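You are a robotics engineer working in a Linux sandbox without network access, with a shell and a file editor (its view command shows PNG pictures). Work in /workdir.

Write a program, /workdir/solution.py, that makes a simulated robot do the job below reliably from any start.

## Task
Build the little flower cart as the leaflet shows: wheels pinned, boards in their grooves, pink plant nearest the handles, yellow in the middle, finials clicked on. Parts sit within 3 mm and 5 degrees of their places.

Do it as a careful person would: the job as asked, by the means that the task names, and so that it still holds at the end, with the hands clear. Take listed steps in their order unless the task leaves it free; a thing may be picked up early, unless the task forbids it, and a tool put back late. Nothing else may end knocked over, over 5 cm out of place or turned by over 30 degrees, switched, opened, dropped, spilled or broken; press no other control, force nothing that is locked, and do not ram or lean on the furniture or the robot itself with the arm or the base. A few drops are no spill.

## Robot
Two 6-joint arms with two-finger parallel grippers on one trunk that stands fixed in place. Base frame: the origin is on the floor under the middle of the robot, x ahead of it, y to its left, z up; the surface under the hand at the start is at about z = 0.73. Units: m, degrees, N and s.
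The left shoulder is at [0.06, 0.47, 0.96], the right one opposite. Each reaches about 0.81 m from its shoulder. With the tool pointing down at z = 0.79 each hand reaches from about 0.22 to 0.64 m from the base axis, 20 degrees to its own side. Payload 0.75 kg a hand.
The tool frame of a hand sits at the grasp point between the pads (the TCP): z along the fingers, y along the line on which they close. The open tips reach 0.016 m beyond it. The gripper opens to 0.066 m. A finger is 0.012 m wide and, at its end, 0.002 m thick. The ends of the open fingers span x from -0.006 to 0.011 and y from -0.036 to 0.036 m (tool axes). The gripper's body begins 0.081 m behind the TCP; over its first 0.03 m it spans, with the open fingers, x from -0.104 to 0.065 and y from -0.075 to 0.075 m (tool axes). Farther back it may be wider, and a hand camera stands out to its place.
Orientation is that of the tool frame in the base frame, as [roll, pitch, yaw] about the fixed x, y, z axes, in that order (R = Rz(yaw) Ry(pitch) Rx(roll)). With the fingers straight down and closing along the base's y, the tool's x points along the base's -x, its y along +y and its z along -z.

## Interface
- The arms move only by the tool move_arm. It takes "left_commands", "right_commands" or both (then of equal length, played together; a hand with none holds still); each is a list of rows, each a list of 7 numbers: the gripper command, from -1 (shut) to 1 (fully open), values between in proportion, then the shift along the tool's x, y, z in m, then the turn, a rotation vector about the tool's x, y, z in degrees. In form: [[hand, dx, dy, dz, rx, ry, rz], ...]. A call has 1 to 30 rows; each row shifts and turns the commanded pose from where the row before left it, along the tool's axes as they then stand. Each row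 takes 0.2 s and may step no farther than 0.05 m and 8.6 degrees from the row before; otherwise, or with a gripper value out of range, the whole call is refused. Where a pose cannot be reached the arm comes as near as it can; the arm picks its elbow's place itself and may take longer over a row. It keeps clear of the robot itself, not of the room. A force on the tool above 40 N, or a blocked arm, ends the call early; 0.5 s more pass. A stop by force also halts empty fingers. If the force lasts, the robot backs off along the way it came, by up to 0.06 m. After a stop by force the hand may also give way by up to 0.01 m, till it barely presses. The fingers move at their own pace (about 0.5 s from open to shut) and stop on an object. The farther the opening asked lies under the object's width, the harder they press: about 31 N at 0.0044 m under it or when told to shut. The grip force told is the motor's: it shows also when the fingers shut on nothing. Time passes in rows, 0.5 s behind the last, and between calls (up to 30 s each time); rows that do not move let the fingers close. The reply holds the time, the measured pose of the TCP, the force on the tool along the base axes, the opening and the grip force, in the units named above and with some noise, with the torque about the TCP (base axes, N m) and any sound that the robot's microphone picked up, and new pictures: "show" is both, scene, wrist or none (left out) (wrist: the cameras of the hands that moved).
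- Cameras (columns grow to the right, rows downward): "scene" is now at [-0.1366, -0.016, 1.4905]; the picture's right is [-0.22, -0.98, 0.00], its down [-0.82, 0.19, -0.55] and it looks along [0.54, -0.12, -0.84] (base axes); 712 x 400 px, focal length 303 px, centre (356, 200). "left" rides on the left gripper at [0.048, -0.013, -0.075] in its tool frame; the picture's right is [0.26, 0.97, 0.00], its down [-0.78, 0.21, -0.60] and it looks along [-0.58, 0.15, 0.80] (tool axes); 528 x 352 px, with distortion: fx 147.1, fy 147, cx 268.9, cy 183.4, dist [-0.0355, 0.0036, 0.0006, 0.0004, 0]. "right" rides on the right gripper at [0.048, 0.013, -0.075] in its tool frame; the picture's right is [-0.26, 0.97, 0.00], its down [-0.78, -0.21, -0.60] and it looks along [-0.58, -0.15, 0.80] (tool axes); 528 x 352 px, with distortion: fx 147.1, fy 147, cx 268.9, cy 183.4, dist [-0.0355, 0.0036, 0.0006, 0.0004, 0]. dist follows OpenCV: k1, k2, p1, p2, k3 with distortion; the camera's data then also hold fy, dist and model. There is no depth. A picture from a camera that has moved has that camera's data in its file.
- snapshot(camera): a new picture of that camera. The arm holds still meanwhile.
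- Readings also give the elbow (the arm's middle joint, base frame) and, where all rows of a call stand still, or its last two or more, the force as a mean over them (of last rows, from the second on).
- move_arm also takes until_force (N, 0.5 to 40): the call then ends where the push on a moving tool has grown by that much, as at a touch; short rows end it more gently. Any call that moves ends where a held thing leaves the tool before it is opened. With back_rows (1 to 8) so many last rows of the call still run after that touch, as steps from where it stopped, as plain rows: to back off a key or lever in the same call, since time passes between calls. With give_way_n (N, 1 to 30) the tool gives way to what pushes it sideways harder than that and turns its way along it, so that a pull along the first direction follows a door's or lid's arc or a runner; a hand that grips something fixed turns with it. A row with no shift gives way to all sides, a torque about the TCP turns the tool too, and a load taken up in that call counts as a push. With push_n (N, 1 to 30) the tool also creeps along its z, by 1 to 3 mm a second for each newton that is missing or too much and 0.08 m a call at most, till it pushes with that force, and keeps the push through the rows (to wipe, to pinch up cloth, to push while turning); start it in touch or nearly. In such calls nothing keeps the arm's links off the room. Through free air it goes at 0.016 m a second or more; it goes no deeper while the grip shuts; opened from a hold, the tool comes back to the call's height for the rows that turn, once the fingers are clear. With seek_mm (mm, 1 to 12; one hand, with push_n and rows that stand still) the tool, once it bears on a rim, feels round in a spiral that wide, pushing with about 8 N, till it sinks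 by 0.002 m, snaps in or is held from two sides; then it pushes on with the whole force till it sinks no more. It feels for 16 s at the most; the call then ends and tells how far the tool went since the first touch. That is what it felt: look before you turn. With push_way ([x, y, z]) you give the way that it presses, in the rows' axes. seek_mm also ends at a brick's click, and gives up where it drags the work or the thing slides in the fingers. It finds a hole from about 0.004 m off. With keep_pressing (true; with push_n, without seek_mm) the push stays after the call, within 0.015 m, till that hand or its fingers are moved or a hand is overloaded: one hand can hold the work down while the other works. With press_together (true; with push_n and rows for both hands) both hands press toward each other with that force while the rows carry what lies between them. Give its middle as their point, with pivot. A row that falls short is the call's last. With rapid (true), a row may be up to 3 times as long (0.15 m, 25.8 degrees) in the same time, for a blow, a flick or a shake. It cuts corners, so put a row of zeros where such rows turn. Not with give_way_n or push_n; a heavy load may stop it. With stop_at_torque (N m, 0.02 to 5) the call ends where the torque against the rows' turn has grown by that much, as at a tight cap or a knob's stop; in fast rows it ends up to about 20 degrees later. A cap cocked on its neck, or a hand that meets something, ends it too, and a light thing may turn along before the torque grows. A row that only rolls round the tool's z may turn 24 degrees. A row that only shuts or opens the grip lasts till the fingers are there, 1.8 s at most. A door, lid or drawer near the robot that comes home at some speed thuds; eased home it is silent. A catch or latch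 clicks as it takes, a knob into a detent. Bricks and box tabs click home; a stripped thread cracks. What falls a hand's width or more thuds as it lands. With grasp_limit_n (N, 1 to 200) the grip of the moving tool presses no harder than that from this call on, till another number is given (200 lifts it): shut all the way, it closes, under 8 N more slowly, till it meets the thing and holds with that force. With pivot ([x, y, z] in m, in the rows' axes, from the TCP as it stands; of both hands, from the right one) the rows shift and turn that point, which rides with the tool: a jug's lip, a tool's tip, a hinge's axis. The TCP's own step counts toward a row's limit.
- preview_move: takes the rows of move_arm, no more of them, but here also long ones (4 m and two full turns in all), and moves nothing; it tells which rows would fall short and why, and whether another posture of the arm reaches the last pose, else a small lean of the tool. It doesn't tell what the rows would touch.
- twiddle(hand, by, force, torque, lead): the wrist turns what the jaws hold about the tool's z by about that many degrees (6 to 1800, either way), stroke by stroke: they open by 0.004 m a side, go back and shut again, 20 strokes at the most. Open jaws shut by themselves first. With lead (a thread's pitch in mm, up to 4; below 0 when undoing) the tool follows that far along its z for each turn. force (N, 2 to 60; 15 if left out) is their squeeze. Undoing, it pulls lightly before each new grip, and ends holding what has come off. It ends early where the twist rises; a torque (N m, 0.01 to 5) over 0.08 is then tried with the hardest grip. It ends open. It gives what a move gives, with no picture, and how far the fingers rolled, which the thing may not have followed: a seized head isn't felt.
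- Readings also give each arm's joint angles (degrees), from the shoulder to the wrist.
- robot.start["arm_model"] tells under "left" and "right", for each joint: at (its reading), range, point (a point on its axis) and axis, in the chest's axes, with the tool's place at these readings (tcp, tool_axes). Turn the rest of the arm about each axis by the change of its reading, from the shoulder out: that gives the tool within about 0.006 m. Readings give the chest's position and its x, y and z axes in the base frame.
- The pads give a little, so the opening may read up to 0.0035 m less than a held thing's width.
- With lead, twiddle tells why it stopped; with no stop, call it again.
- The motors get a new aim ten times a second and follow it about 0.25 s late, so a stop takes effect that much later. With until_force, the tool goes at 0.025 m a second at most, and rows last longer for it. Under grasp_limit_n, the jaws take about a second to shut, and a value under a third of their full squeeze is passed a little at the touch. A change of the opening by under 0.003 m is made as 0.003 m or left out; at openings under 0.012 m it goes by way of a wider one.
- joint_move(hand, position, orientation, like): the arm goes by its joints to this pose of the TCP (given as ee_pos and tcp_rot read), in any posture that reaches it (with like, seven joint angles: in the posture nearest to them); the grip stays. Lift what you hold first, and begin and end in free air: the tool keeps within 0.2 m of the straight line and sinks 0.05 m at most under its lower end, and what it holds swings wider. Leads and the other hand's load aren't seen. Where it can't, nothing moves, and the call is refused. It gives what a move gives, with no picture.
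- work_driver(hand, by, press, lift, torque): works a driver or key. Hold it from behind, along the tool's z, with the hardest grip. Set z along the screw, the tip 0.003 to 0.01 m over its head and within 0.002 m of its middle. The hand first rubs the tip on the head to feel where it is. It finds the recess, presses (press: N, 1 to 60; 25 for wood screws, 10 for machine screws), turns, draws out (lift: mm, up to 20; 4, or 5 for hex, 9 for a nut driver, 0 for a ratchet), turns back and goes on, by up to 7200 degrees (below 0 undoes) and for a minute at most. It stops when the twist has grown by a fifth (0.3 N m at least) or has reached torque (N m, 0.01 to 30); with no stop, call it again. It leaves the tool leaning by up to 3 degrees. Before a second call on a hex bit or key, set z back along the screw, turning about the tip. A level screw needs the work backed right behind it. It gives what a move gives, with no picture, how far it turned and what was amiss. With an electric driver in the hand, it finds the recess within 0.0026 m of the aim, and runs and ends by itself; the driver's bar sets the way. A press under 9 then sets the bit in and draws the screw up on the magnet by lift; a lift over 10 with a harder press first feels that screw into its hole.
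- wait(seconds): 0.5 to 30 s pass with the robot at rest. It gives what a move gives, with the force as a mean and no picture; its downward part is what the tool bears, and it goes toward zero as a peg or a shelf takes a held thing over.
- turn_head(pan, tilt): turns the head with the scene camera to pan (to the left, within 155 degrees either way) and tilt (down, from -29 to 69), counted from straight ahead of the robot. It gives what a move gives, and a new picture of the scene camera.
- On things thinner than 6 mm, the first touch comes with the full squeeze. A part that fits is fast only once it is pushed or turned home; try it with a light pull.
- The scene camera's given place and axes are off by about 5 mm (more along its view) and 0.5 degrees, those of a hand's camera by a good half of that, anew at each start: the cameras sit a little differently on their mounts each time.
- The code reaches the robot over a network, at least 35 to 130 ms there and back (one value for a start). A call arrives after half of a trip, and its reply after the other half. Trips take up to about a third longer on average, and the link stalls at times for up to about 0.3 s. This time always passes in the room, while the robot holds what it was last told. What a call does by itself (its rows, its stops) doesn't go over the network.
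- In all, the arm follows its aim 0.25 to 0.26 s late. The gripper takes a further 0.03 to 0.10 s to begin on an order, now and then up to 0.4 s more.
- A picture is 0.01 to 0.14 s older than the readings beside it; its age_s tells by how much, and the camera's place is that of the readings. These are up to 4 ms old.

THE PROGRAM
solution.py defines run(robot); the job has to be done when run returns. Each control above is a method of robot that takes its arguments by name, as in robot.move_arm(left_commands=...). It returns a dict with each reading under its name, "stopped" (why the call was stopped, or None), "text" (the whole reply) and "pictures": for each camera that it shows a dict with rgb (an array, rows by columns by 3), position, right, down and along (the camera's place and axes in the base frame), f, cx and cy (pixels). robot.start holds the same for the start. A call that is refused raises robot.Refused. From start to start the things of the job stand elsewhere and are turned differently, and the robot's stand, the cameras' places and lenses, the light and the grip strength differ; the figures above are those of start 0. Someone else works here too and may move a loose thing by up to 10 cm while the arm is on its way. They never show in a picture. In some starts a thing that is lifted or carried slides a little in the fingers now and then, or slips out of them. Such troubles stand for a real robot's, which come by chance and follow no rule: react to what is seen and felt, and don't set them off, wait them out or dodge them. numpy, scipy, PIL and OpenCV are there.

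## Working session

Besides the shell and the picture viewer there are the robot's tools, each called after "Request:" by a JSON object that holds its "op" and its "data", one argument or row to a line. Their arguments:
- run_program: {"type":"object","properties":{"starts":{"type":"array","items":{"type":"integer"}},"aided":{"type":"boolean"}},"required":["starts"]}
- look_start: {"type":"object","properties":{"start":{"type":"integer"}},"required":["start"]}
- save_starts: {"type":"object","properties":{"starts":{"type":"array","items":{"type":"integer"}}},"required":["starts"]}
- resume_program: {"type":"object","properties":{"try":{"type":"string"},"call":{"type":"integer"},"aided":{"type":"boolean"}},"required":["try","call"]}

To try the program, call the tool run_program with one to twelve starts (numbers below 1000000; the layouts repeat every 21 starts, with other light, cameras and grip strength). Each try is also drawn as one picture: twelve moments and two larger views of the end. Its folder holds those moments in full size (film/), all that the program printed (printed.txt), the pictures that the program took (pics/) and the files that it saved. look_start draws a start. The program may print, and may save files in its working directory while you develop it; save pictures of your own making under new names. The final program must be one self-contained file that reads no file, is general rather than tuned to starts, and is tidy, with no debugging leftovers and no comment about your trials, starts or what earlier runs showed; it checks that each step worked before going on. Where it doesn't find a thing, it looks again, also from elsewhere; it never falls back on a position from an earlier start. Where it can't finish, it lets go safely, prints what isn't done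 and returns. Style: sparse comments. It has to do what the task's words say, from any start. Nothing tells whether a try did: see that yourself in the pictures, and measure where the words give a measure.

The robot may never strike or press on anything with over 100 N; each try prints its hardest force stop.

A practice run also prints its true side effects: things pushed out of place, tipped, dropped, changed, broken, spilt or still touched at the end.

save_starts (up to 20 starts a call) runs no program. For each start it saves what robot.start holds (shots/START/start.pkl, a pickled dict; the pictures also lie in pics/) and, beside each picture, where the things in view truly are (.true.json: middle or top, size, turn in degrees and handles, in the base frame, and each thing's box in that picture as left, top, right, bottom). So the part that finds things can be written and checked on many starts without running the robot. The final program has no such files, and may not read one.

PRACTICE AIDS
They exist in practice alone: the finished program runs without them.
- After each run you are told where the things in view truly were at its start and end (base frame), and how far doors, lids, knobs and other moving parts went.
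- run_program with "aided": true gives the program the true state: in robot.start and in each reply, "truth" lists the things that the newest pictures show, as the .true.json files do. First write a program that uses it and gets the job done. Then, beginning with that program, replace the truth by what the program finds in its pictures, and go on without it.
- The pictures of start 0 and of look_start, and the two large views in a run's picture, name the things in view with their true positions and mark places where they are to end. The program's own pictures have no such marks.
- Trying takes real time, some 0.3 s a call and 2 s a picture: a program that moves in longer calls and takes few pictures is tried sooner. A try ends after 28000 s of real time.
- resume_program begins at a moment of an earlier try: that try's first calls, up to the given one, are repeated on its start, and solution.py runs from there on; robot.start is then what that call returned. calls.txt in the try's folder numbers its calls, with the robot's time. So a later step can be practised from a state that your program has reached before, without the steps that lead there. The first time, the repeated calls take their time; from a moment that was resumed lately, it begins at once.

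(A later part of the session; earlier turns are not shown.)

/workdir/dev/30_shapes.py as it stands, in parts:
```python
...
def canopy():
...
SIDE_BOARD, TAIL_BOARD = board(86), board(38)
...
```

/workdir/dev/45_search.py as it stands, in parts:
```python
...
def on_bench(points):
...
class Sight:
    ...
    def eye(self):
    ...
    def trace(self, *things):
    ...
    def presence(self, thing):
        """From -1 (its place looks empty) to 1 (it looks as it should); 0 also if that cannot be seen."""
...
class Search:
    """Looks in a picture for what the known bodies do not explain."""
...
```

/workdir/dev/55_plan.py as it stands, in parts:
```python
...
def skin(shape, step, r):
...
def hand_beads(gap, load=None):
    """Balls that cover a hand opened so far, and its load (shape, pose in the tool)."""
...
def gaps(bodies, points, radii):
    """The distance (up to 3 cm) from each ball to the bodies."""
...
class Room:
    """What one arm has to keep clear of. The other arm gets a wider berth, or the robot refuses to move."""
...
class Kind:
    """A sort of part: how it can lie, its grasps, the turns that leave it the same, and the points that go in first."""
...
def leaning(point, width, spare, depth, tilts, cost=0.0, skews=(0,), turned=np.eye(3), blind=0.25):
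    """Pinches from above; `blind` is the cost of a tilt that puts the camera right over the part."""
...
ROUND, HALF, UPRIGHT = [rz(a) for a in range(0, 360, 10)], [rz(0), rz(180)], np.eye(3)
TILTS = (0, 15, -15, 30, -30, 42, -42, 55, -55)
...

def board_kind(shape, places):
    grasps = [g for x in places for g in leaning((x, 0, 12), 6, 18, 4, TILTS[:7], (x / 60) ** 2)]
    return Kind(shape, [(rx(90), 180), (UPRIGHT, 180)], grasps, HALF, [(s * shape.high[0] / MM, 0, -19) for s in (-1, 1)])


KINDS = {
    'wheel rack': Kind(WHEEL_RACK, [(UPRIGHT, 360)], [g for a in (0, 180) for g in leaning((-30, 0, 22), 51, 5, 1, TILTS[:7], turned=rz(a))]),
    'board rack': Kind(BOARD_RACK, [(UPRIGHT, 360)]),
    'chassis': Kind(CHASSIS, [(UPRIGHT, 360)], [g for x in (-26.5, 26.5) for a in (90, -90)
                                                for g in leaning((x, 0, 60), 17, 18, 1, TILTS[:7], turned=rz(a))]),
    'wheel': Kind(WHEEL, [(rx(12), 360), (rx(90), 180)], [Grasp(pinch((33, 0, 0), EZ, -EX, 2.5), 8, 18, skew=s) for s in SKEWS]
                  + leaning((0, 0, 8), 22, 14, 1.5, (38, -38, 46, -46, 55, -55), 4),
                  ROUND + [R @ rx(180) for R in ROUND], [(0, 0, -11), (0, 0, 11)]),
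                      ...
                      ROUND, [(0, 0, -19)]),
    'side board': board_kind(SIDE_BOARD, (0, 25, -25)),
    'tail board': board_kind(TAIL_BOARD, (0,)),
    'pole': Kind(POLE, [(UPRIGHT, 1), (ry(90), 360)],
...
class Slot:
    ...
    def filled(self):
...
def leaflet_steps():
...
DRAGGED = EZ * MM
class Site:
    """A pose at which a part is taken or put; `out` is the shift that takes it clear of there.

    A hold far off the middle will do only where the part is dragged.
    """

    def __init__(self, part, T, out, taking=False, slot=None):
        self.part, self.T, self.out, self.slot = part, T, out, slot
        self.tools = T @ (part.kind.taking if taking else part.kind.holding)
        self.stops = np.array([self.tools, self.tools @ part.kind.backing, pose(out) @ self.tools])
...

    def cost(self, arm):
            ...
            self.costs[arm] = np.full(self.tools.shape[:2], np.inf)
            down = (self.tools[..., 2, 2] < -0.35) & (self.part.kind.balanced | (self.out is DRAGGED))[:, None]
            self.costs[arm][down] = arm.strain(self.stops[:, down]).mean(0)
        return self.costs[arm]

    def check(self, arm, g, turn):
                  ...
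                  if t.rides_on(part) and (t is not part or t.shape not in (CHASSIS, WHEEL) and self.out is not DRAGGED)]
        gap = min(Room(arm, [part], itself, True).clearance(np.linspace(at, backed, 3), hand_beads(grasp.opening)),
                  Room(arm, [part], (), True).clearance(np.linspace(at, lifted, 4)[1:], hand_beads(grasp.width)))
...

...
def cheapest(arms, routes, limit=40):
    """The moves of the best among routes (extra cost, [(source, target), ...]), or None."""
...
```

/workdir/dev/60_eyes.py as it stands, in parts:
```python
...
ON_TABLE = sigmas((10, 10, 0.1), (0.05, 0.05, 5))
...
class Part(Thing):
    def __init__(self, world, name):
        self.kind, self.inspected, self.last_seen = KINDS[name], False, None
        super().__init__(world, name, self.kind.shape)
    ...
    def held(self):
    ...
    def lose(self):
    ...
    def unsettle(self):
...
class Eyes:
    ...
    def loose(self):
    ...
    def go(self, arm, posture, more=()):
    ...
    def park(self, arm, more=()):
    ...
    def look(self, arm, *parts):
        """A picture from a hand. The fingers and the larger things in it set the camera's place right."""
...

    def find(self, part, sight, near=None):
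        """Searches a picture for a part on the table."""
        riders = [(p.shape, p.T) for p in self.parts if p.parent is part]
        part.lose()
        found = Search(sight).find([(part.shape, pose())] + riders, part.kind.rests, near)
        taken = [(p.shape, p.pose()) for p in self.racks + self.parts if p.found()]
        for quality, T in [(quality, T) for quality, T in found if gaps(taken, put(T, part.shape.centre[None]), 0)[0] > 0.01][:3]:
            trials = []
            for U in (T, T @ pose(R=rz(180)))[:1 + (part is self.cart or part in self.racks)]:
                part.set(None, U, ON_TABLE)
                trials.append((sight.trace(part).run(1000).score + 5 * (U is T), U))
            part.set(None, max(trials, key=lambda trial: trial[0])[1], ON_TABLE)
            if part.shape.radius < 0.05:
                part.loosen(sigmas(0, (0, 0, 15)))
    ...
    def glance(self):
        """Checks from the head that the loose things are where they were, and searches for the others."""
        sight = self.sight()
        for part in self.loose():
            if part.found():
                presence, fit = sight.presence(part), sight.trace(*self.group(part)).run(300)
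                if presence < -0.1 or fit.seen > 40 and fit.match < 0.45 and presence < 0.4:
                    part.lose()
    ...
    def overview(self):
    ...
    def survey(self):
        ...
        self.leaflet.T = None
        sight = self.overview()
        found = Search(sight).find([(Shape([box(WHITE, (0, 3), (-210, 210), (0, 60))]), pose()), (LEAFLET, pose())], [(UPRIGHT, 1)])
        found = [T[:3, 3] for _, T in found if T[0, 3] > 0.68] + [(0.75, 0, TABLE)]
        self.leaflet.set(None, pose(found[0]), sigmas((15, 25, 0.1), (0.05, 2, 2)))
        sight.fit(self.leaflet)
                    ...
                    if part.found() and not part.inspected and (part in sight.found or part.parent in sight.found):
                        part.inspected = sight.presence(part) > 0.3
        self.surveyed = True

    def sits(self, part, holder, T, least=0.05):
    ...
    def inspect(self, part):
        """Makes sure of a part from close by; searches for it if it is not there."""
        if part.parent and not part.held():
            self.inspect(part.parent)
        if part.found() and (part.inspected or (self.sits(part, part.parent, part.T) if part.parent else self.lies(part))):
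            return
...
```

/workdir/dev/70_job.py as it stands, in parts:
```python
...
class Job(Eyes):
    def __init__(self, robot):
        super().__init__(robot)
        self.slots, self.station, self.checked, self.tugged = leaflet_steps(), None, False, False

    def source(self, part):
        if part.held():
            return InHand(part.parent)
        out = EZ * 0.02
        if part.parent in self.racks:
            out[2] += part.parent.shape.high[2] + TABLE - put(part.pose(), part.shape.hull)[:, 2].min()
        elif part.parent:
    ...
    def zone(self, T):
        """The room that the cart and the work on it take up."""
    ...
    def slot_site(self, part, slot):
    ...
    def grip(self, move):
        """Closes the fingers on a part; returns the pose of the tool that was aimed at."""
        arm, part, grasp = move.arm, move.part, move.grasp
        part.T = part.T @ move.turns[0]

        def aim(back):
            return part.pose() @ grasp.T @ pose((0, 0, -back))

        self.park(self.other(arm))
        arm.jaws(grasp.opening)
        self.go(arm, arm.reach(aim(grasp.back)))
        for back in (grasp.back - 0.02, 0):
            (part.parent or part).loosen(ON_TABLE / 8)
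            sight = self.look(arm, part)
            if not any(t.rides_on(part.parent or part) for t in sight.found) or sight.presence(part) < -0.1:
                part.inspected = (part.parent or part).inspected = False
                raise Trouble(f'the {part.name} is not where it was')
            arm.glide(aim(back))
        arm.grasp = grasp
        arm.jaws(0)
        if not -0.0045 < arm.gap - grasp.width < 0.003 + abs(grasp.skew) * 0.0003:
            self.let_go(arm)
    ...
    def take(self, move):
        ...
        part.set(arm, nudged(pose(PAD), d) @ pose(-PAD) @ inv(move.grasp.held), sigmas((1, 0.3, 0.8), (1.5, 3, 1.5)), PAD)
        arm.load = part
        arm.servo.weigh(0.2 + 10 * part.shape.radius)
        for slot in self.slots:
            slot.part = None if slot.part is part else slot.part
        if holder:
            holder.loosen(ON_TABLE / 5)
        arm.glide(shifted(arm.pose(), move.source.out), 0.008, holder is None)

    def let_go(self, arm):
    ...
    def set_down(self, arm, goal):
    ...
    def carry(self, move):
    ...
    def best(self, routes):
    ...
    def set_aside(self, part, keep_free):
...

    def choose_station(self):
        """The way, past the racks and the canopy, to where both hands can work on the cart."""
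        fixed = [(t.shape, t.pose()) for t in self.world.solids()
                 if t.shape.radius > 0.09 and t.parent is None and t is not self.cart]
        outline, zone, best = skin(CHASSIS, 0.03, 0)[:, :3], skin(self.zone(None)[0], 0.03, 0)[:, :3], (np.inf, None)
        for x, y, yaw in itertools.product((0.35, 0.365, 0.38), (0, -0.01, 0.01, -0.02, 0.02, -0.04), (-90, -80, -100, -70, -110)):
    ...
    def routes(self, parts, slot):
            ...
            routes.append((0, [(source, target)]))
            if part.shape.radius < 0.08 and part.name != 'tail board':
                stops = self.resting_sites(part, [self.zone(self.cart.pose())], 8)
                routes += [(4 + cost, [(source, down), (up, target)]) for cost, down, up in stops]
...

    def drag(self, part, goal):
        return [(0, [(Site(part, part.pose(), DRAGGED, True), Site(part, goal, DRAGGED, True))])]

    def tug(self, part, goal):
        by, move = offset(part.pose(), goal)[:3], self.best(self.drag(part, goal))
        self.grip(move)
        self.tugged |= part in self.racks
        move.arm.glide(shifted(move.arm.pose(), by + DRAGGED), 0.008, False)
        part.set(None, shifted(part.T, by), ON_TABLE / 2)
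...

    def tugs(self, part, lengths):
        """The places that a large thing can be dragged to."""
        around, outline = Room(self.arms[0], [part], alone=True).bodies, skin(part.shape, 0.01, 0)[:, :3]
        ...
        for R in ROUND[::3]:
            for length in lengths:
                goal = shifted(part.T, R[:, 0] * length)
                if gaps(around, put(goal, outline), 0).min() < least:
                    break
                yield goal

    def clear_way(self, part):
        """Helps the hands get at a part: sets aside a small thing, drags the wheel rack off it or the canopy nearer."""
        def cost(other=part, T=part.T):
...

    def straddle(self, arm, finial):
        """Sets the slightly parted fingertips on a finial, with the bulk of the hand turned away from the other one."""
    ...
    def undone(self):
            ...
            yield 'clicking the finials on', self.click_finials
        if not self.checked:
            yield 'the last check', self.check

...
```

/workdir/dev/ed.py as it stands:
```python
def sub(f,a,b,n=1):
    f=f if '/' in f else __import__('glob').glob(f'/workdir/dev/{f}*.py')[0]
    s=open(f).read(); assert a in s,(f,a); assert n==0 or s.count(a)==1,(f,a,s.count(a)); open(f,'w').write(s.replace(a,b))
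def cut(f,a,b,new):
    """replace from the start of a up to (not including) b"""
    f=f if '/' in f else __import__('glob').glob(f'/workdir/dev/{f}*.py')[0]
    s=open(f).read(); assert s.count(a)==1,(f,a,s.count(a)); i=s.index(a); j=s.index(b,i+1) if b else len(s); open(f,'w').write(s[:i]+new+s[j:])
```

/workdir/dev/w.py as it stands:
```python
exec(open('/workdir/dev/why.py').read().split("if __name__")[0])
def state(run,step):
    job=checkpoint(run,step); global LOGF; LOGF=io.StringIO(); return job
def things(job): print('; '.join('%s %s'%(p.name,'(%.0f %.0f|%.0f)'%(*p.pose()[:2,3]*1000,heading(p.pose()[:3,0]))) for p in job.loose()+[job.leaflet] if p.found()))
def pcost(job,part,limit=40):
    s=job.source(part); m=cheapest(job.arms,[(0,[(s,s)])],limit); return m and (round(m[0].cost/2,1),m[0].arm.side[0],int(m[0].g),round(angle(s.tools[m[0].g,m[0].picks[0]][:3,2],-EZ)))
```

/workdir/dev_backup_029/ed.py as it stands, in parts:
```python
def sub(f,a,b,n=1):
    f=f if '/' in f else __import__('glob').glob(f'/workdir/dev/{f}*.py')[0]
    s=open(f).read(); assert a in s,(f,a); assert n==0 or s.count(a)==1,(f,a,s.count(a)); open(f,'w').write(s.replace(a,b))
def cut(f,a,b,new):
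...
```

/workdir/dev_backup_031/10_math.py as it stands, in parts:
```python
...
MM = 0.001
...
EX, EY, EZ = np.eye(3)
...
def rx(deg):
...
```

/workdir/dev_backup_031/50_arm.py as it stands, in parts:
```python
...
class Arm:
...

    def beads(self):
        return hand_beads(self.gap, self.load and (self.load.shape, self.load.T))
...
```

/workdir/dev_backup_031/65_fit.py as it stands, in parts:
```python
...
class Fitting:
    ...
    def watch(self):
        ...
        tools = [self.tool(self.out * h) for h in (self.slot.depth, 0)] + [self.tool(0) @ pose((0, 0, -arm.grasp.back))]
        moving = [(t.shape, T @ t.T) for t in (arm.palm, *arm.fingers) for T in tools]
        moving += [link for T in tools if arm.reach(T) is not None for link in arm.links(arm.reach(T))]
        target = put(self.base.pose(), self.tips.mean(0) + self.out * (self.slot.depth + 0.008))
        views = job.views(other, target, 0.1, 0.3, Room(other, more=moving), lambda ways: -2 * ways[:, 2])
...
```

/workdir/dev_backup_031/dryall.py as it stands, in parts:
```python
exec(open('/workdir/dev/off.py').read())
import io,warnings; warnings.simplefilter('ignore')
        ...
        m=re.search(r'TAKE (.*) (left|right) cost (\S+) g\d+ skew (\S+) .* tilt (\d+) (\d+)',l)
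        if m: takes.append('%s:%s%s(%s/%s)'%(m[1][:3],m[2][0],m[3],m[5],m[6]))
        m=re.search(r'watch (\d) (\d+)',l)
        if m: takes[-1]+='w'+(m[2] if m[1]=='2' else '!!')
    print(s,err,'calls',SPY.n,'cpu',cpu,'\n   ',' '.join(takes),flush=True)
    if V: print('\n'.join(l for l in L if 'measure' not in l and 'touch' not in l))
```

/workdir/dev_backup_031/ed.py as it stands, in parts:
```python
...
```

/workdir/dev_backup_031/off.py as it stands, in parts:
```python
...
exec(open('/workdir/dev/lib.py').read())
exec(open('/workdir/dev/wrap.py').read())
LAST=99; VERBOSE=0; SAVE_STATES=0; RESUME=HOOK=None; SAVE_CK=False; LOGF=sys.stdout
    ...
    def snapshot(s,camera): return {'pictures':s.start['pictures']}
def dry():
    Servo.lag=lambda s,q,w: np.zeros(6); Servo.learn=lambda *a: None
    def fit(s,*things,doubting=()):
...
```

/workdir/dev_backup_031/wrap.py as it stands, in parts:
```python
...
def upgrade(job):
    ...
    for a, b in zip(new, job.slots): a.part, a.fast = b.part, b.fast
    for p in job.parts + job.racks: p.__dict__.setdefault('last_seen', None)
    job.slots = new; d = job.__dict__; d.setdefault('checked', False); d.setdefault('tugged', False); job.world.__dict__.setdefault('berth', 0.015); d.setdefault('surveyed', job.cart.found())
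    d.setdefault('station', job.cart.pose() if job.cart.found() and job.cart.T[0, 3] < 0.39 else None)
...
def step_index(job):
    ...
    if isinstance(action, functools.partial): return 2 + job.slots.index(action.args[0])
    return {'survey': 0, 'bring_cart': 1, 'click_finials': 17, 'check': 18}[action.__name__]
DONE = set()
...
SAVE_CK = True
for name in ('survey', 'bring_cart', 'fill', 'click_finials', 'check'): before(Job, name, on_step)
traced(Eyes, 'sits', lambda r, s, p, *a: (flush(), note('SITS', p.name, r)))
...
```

```bash
cd /workdir && python - <<'E'
exec(open('/workdir/dev/ed.py').read())
# grasps
sub('55','''def board_kind(shape, places):
    grasps = [g for x in places for g in leaning((x, 0, 12), 6, 18, 4, TILTS[:7], (x / 60) ** 2)]
    return Kind(shape, [(rx(90), 180), (UPRIGHT, 180)], grasps, HALF, [(s * shape.high[0] / MM, 0, -19) for s in (-1, 1)])
''','''def board_kind(shape, off_middle, near_end):
    """Held by its faces; one that lies flat is first taken by its edges."""
    grasps = [g for x in (0, off_middle, -off_middle) for g in leaning((x, 0, 12), 6, 18, 4, TILTS[:7], (x * MM / shape.high[0]) ** 2 * 2)]
    grasps += [g for s in (1, -1) for g in leaning((s * near_end, 0, 0), 38, 14, 1.2, TILTS[:5], 1, (0, 14, -14), rx(90))]
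    return Kind(shape, [(rx(90), 180), (UPRIGHT, 180)], grasps, HALF + [R @ rx(180) for R in HALF],
                [(s * shape.high[0] / MM, 0, -19) for s in (-1, 1)])
''')
sub('55',"board_kind(SIDE_BOARD, (0, 25, -25))","board_kind(SIDE_BOARD, 25, 45)")
sub('55',"board_kind(TAIL_BOARD, (0,))","board_kind(TAIL_BOARD, 20, 28)")
sub('55',"leaning((0, 0, 8), 22, 14, 1.5, (38, -38, 46, -46, 55, -55), 4)","leaning((0, 0, 8), 22, 16, 2, TILTS[:3], 1)")
sub('55','''    def __init__(self, part, T, out, taking=False, slot=None):
        self.part, self.T, self.out, self.slot = part, T, out, slot
''','''    def __init__(self, part, T, out, taking=False, slot=None, giver=None):
        self.part, self.T, self.out, self.slot, self.giver = part, T, out, slot, giver
''')
sub('55','''            down = (self.tools[..., 2, 2] < -0.35) & (self.part.kind.balanced | (self.out is DRAGGED))[:, None]
''','''            down = (self.tools[..., 2, 2] < -0.35) & (self.part.kind.balanced | (self.out is DRAGGED))[:, None] & (arm is not self.giver)
''')
sub('55','''        gap = min(Room(arm, [part], itself, True)''','''        if self.giver:
            itself += self.giver.bodies(self.T @ inv(part.T))
        gap = min(Room(arm, [part], itself, True)''')
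sub('55','''    A hold far off the middle will do only where the part is dragged.
''','''    A hold far off the middle will do only where the part is dragged. The giver is the arm that holds it out.
''')
sub('50','''    def beads(self):''','''    def bodies(self, T):
        """The hand and the links with the tool at T."""
        posture = self.reach(T)
        return [(t.shape, T @ t.T) for t in (self.palm, *self.fingers)] + ([] if posture is None else self.links(posture))

    def beads(self):''')
sub('65','''        moving = [(t.shape, T @ t.T) for t in (arm.palm, *arm.fingers) for T in tools]
        moving += [link for T in tools if arm.reach(T) is not None for link in arm.links(arm.reach(T))]
''','''        moving = [body for T in tools for body in arm.bodies(T)]
''')
sub('50','''            part.lose()
            self.servo.weigh(0.02)''','''            part.lose()
            part.dropped = True
            self.servo.weigh(0.02)''')
# eyes
sub('60',"self.kind, self.inspected, self.last_seen = KINDS[name], False, None","self.kind, self.inspected, self.dropped, self.last_seen = KINDS[name], False, False, None")
cut('60',"        found = Search(sight).find([(part.shape, pose())] + riders","            if part.shape.radius < 0.05:",'''        found = Search(sight).find([(part.shape, pose())] + riders, part.kind.rests, near)
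        for quality, T, sigma in itertools.islice(self.places(part, found, sight.eye()), 3):
            trials = []
            for U in (T, T @ pose(R=rz(180)))[:1 + (part is self.cart or part in self.racks)]:
                part.set(None, U, sigma)
                trials.append((sight.trace(part).run(1000).score + 5 * (U is T), U))
            part.set(None, max(trials, key=lambda trial: trial[0])[1], sigma)
''')
sub('60','''    def find(self, part, sight, near=None):''','''    def places(self, part, found, eye):
        """The finds that no other thing takes up, with their doubts. What was dropped may lie on another thing."""
        others, points = [p for p in self.racks + self.parts if p.found() and p is not part], skin(part.shape, 0.008, 0)[:, :3]
        for quality, T in found:
            middle, rise = put(T, part.shape.centre[None]), 0
            if part.dropped:
                towards, bodies = (eye - middle[0]) / (eye - middle[0])[2], [(p.shape, p.pose()) for p in others]
                while gaps(bodies, put(T, points) + towards * rise, 0).min() < -0.002:
                    rise += 0.003
                T = shifted(T, towards * rise)
            if gaps([(p.shape, p.pose()) for p in others if p.name == part.name or not part.dropped], middle, 0)[0] > 0.01:
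                yield quality, T, ON_TABLE + (rise > 0) * sigmas((0, 0, 8), (10, 10, 0))

    def find(self, part, sight, near=None):''')
sub('60','''        if part.parent and not part.held():
            self.inspect(part.parent)
''','''        if part.held():
            return
        if part.parent:
            self.inspect(part.parent)
''')
# job
sub('70',"""        self.slots, self.station, self.checked, self.tugged = leaflet_steps(), None, False, False""","""        self.slots, self.station, self.checked, self.tugged = leaflet_steps(), None, False, np.zeros(3)""")
cut('70',"        arm, part, grasp = move.arm, move.part, move.grasp\n","            arm.glide(aim(back))",'''        arm, part, grasp = move.arm, move.part, move.grasp
        base = part.parent if isinstance(part.parent, Part) else part

        def aim(back):
            return part.pose() @ move.turns[0] @ grasp.T @ pose((0, 0, -back))

        if not part.held():
            self.park(self.other(arm))
        arm.jaws(grasp.opening)
        self.go(arm, arm.reach(aim(grasp.back)))
        for back in (grasp.back - 0.02, 0):
            base.loosen(ON_TABLE / 8)
            sight = self.look(arm, part)
            if not any(t.rides_on(base) for t in sight.found) or sight.presence(part) < -0.1:
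                part.inspected = base.inspected = False
                raise Trouble(f'the {part.name} is not where it was')
''')
sub('70','''        arm.load = part
        arm.servo''','''        arm.load, part.dropped = part, False
        arm.servo''')
sub('70','''        if holder:
            holder.loosen(ON_TABLE / 5)
''','''        if holder in self.arms:
            self.let_go(holder)
            self.park(holder)
        elif holder:
            holder.loosen(ON_TABLE / 5)
''')
sub('70',"""            if part.shape.radius < 0.08 and part.name != 'tail board':
""","""            if part.shape.radius < 0.04:
""")
sub('70','''    def drag(self, part, goal):''','''    def hand_over(self, part, slot):
        """Picks up a part that lies the wrong way and holds it out to the other hand; returns that hand's move."""
        if not part.held():
            source = self.source(part)
            self.take(self.best([(0, [(source, source)])]))
        giver, target, routes = part.parent, self.slot_site(part, slot), []
        for bearing, tilt, roll in itertools.product((60, 90, 120), (35, 50, 65), range(0, 360, 30)):
            tool = pose((0.38, 0, 1.02), rz(-bearing * np.sign(giver.shoulder[1])) @ ry(180 - tilt) @ rz(roll))
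            if giver.strain(tool) < 10:
                routes.append((giver.strain(tool), [(Site(part, tool @ part.T, EZ * 0.005, True, giver=giver), target)]))
        move = self.best(routes)
        self.park(move.arm)
        self.go(giver, giver.reach(move.source.T @ inv(part.T)))
        part.unsettle()
        self.look(giver, part)
        return move

    def drag(self, part, goal):''')
sub('70',"        self.tugged |= part in self.racks\n","        self.tugged = self.tugged + by * (part in self.racks)\n")
cut('70',"    def clear_way(self, part):","    def straddle(",'''    def access(self, part, other=None, T=None):
        """How hard a part is to get at, or would be with another thing at T."""
        other = other or self.head
        kept, other.T = other.T, T
        source = self.source(part)
        moves = cheapest(self.arms, [(0, [(source, source)])], 14)
        other.T = kept
        return moves[0].cost if moves else 99

    def clear_way(self, part):
        """Helps the hands get at a part: sets aside a small thing, or drags the wheel rack or the canopy."""
        options, rack = [(self.access(part) - 4.5, None)], self.racks[0]
        if options[0][0] < 1:
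            return
        keep_free = [self.zone(self.cart.pose()), (Shape([Ball(UNKNOWN, (0, 0, 0), 120)]), pose(part.middle()))]
        for other in self.parts + [rack]:
            if not other.found() or np.linalg.norm(other.middle() - part.middle()) > 0.16:
                continue
            if other is not part and other.shape.radius < 0.06 and other.parent in (None, rack):
                options.append((self.access(part, other), functools.partial(self.set_aside, other, keep_free)))
            elif other is rack or other is self.canopy and other.parent is None:
                options += [(self.access(part, other, goal) + 0.5 + length / 0.04, functools.partial(self.tug, other, goal))
                            for length, goal in self.tugs(other) if cheapest(self.arms, self.drag(other, goal))]
        action = min(options, key=lambda option: option[0])[1]
        if action:
            action()

    def put_rack_back(self):
        self.inspect(self.racks[0])
        self.tug(self.racks[0], shifted(self.racks[0].T, -self.tugged))
        self.checked = False

    def fill(self, slot):
        self.glance()
        self.inspect(self.cart)
        slot.part = None
        for _ in range(4):
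            fixed = [s.part for s in self.slots if s.filled() and (s is not self.slots[3] or slot is not self.slots[2])]
            parts = [p for p in self.parts if p.name == slot.name and p not in fixed]
            parts = [p for p in parts if p.held()] or [p for p in parts if p.rides_on(self.cart)] or parts
            for part in parts:
                self.inspect(part)
            part = parts[0]
            if not part.held():
                part = min(parts, key=self.access)
                self.clear_way(part)
            moves = cheapest(self.arms, self.routes(parts, slot))
            move = moves[0] if moves else self.hand_over(part, slot)
            goal = self.carry(move)
            if move.target.slot:
                return Fitting(self, move.arm, move.target.slot, move.turns[1]).run()
            self.set_down(move.arm, goal)
        raise Trouble(f'no good hold on the {slot.name}')

''')
sub('70','''    def tugs(self, part, lengths):
        """The places that a large thing can be dragged to."""''','''    def tugs(self, part):
        """The places that a large thing can be dragged to, and how far off they are."""''')
sub('70',"            for length in lengths:\n","            for length in (0.025, 0.05, 0.075):\n")
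sub('70',"                yield goal\n","                yield length, goal\n")
sub('70','''        if not self.checked:
''','''        if np.linalg.norm(self.tugged) > 0.03:
            yield 'putting the wheel rack back', self.put_rack_back
        if not self.checked:
''')
sub('dev/wrap.py',"d.setdefault('tugged', False);","d['tugged'] = d['tugged'] if np.ndim(d.get('tugged')) else np.zeros(3);")
sub('dev/wrap.py',"p.__dict__.setdefault('last_seen', None)","p.__dict__.setdefault('last_seen', None); p.__dict__.setdefault('dropped', False)")
sub('dev/wrap.py',"'click_finials': 17, 'check': 18}","'click_finials': 17, 'put_rack_back': 18, 'check': 18}")
sub('dev/wrap.py',"'click_finials', 'check'): before","'click_finials', 'put_rack_back', 'check'): before")
sub('dev/off.py',"def dry():","def dry():\n    before(Job,'tug',lambda s,p,g: note('TUG',p.name,mm((g-p.T)[:2,3])))")
sub('dev/dryall.py',"        m=re.search(r'watch","        if 'TUG' in l: takes.append(l[l.index('TUG'):])\n        m=re.search(r'watch")
sub('dev/dryall.py',"takes.append('%s:%s%s(%s/%s)'%(m[1][:3],m[2][0],m[3],m[5],m[6]))","takes.append('%s:%s%s'%(m[1][:2],m[2][0],m[3]))")
sub('dev/dryall.py',"takes[-1]+='w'+(m[2] if m[1]=='2' else '!!')","takes[-1]+='' if m[1]=='2' else '!'")
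sub('dev/dryall.py',"'cpu',cpu,'\\n   ',","'cpu',max(cpu),")
E
python - <<'E'
exec(open('/workdir/dev/lib.py').read()); print({k:round(v.shape.radius,3) for k,v in KINDS.items()})
E
export OMP_NUM_THREADS=1; (timeout 560 python dev/dryall.py 3 16 10 > /tmp/o1 2>&1 & timeout 560 python dev/dryall.py 5 19 9 > /tmp/o2 2>&1; wait); cat /tmp/o1 /tmp/o2
```

```text
{'wheel rack': np.float64(0.105), 'board rack': np.float64(0.119), 'chassis': np.float64(0.15), 'wheel': np.float64(0.041), 'linch pin': np.float64(0.019), 'side board': np.float64(0.089), 'tail board': np.float64(0.044), 'pole': np.float64(0.078), 'canopy': np.float64(0.136), 'finial': np.float64(0.015), 'pink plant': np.float64(0.041), 'yellow plant': np.float64(0.041), 'purple plant': np.float64(0.041)}
3 FAILED fitting a wheel: no hand can get at the wheel calls 153 cpu 2 ch:l0.1 ch:r0.3 wh:r2.7
16  calls 1156 cpu 4 ch:r0.2 wh:r0.2 wh:r0.2 li:r0.9 li:r5.9 ta:l0.7 si:l0.2 si:l0.3 pi:r0.5 ye:r0.0 pu:r0.0! po:r0.9 po:r0.0 ca:l1.8 fi:l1.9 fi:l2.6
10  calls 1306 cpu 6 pi:r0.0 fi:l0.1 ch:l1.1 wh:r0.2 wh:r0.9 li:r0.5 li:r3.5 ta:l0.7 si:l0.2 si:l0.2 pi:r0.5 ye:r0.0 pu:r0.0! po:r0.8 po:r0.0 TUG canopy [-43.3,25.] ca:l4.9 ca:l2.9 fi:l1.8 fi:l0.1 fi:l1.7
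5 FAILED fitting a wheel: no hand can get at the wheel calls 231 cpu 4 pi:l0.0 pu:r1.2 li:r0.5 ch:l0.1 wh:r1.4
19  calls 1289 cpu 6 pu:r0.0 ch:l0.1 ch:r0.3 wh:r0.2 wh:r0.5 li:r0.5 li:r3.5 ta:l0.7 si:l0.2 si:l0.3 pi:r0.4 ye:r0.0 pu:r0.0! po:r0.8 po:r0.0 ca:l3.1 fi:l1.8 fi:l1.7 fi:l1.7
9  calls 1387 cpu 70 ye:r0.0 li:r0.5 ch:l0.4 wh:r0.2 wh:r0.5 li:r0.8 li:r4.8 li:r0.7! TUG wheel rack [-21.7,12.5] wh:r0.6 li:r5.8 ta:l0.7 si:l0.2 si:l0.3 pi:r0.5 ye:r0.0 pu:r0.0! po:r0.8 po:r0.0 ca:l3.1 fi:l1.7 fi:l0.6 fi:l1.7
```

```bash
cd /workdir && python - <<'E'
exec(open('/workdir/dev/ed.py').read())
sub('70',"            if part.shape.radius < 0.04:\n","            if part.shape.radius < 0.06 and 'board' not in part.name:\n")
sub('55',"""[g for a in (0, 180) for g in leaning((-30, 0, 22), 51, 5, 1, TILTS[:7], turned=rz(a))]),""","""[g for a in (0, 180) for g in leaning((-30, 0, 22), 51, 5, 1, TILTS[:7], turned=rz(a))]
                       + [g for a in (0, 180) for x in (-26, -45, -64) for y in (-42.2, 42.2)
                          for g in leaning((x, y, 22), 15.5, 6, 1, TILTS[:7], 0.5, (0, 14, -14, 22, -22, 30, -30), rz(a))]),""")
sub('70',"        arm.jaws(0)\n","        arm.jaws(grasp.width - 0.001 if part in self.racks else 0)\n")
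E
cat > /tmp/q1.py <<'E'
exec(open('/workdir/dev/w.py').read())
dry()
for s in 3,5:
    job,slot=run_to_failure(s)
    if slot is None: print([l[l.index('TUG'):] for l in LOGF.getvalue().split('\n') if 'TUG' in l]); continue
    things(job); r=job.racks[0]; p=[p for p in job.parts if p.name=='wheel' and p.parent is r][0]
    for L,g in job.tugs(r):
        c=job.access(p,r,g); m=cheapest(job.arms,job.drag(r,g))
        if c<99: print(mm((g-r.T)[:2,3]),round(c,1),m and round(m[0].cost,1),end='; ')
    print([(o.name,round(job.access(p,o),1)) for o in job.parts if o.parent is r and o is not p and o.found()])
    site=Site(r,r.T,DRAGGED,True); out=[]; a=job.arms[1]; c=site.cost(a)
    for g,t in zip(*np.nonzero(c<np.inf)):
        gr=r.kind.grasps[g]; at=a.postures(site.stops[0,g,t]); out.append((who(Room(a,[r],[(x.shape,x.pose()) for x in job.parts if x.parent is r and x.found()],True),at,hand_beads(gr.opening)),int(g),gr.skew,round(c[g,t],1),round(angle(site.tools[g,t][:3,2],-EZ))))
    [print('  ',o) for o in sorted(out,reverse=True)[:3]]
E
OMP_NUM_THREADS=1 python /tmp/q1.py 2>&1 | sed 's/np.float64//g'
```

```text
3 3 no hand can get at the wheel
wheel rack (650 -112|-91); board rack (395 337|-82); canopy (591 260|-104); chassis (350 0|-90); pink plant (474 -136|13); yellow plant (386 -362|-170); purple plant (443 -217|-78); finial (506 491|-37); finial (523 -13|-74); linch pin (563 -174|-98); linch pin (514 -280|-179); leaflet (760 100|0)
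[('pole', 99), ('pole', 99)]
   (((14.2), 'table', '[8.4,12.5,16.]'), 423, 22, (1.0), 26)
   (((14.2), 'table', '[-1.6,-12.5,16.]'), 123, -22, (1.2), 26)
   (((14.2), 'table', '[-1.6,-12.5,16.]'), 25, -22, (0.9), 26)
['TUG wheel rack [-65.,-37.5]', 'TUG wheel rack [65.,37.5]']
```

```bash
cd /workdir && python - <<'E'
exec(open('/workdir/dev/ed.py').read())
sub('70','''    def choose_station(self):
        """The way, past the racks and the canopy, to where both hands can work on the cart."""
        fixed = [(t.shape, t.pose()) for t in self.world.solids()
                 if t.shape.radius > 0.09 and t.parent is None and t is not self.cart]
''','''    def large(self, besides):
        return [(t.shape, t.pose()) for t in self.world.solids() if t.shape.radius > 0.09 and t.parent is None and t is not besides]

    def in_the_way(self, keep_free):
        return [part for part in self.loose()
                if part.found() and part.shape.radius < 0.09 and gaps(keep_free, part.middle()[None], part.shape.radius)[0] < 0.005]

    def choose_station(self):
        """The way, past the racks and the canopy, to where both hands can work on the cart."""
        fixed = self.large(self.cart)
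''')
sub('70','''        for part in self.loose():
            if part.found() and part.shape.radius < 0.09 and gaps(keep_free, part.middle()[None], part.shape.radius)[0] < 0.005:
                self.set_aside(part, keep_free)
''','''        for part in self.in_the_way(keep_free):
            self.set_aside(part, keep_free)
''')
cut('70',"    def tug(self, part, goal):","    def access(",'''    def swept(self, part, goal):
        return [(part.shape, T) for T in np.linspace(part.T, goal, 4)[1:]]

    def tug(self, part, goal):
        """Drags a large thing over the table."""
        for other in self.in_the_way(self.swept(part, goal)):
            self.set_aside(other, self.swept(part, goal) + [self.zone(self.cart.pose())])
        by, move = offset(part.pose(), goal)[:3], self.best(self.drag(part, goal))
        self.grip(move)
        self.tugged = self.tugged + by * (part in self.racks)
        move.arm.glide(shifted(move.arm.pose(), by + DRAGGED), 0.008, False)
        part.set(None, shifted(part.T, by), ON_TABLE / 2)
        self.let_go(move.arm)
        self.look(move.arm, part)

    def tugs(self, part):
        """The places that a large thing can be dragged to, with their costs."""
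        around, outline = self.large(part) + [self.zone(self.cart.pose())], skin(part.shape, 0.01, 0)[:, :3]
        least = min(gaps(around, put(part.T, outline), 0).min(), 0.004)
        for R in ROUND[::3]:
            for length in (0.025, 0.05, 0.075, 0.1):
                goal = shifted(part.T, R[:, 0] * length)
                if gaps(around, put(goal, outline), 0).min() < least or not on_bench(put(goal, outline) * (1, 1.2, 1) + (0, 0.1, 0)).all():
                    break
                yield 0.5 + length / 0.04 + 1.5 * len(self.in_the_way(self.swept(part, goal))), goal

''')
sub('70','''                options += [(self.access(part, other, goal) + 0.5 + length / 0.04, functools.partial(self.tug, other, goal))
                            for length, goal in self.tugs(other) if cheapest(self.arms, self.drag(other, goal))]
''','''                for cost, goal in sorted(self.tugs(other), key=lambda tug: tug[0]):
                    bound = min(option[0] for option in options)
                    if cost < bound and (cost := cost + self.access(part, other, goal)) < bound and cheapest(self.arms, self.drag(other, goal)):
                        options.append((cost, functools.partial(self.tug, other, goal)))
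''')
sub('70'," or not on_bench(put(goal, outline) * (1, 1.2, 1) + (0, 0.1, 0)).all():"," or put(goal, outline)[:, 1].min() < min(-0.37, put(part.T, outline)[:, 1].min()):")
sub('60','''                        part.inspected = sight.presence(part) > 0.3
        self.surveyed = True
''','''                        presence = sight.presence(part)
                        part.inspected = presence > 0.3
                        if part.parent and presence < -0.25:
                            part.lose()
        self.surveyed = True
''')
sub('70','''        self.inspect(self.cart)
        way = self.choose_station()
''','''        self.overview()
        self.inspect(self.cart)
        way = self.choose_station()
''')
E
OMP_NUM_THREADS=1 python /tmp/q1.py 2>&1 | sed 's/np.float64//g'
```

```text
['TUG wheel rack [-50.,-86.6]', 'TUG wheel rack [50.,86.6]']
['TUG wheel rack [-65.,-37.5]', 'TUG wheel rack [65.,37.5]']
```

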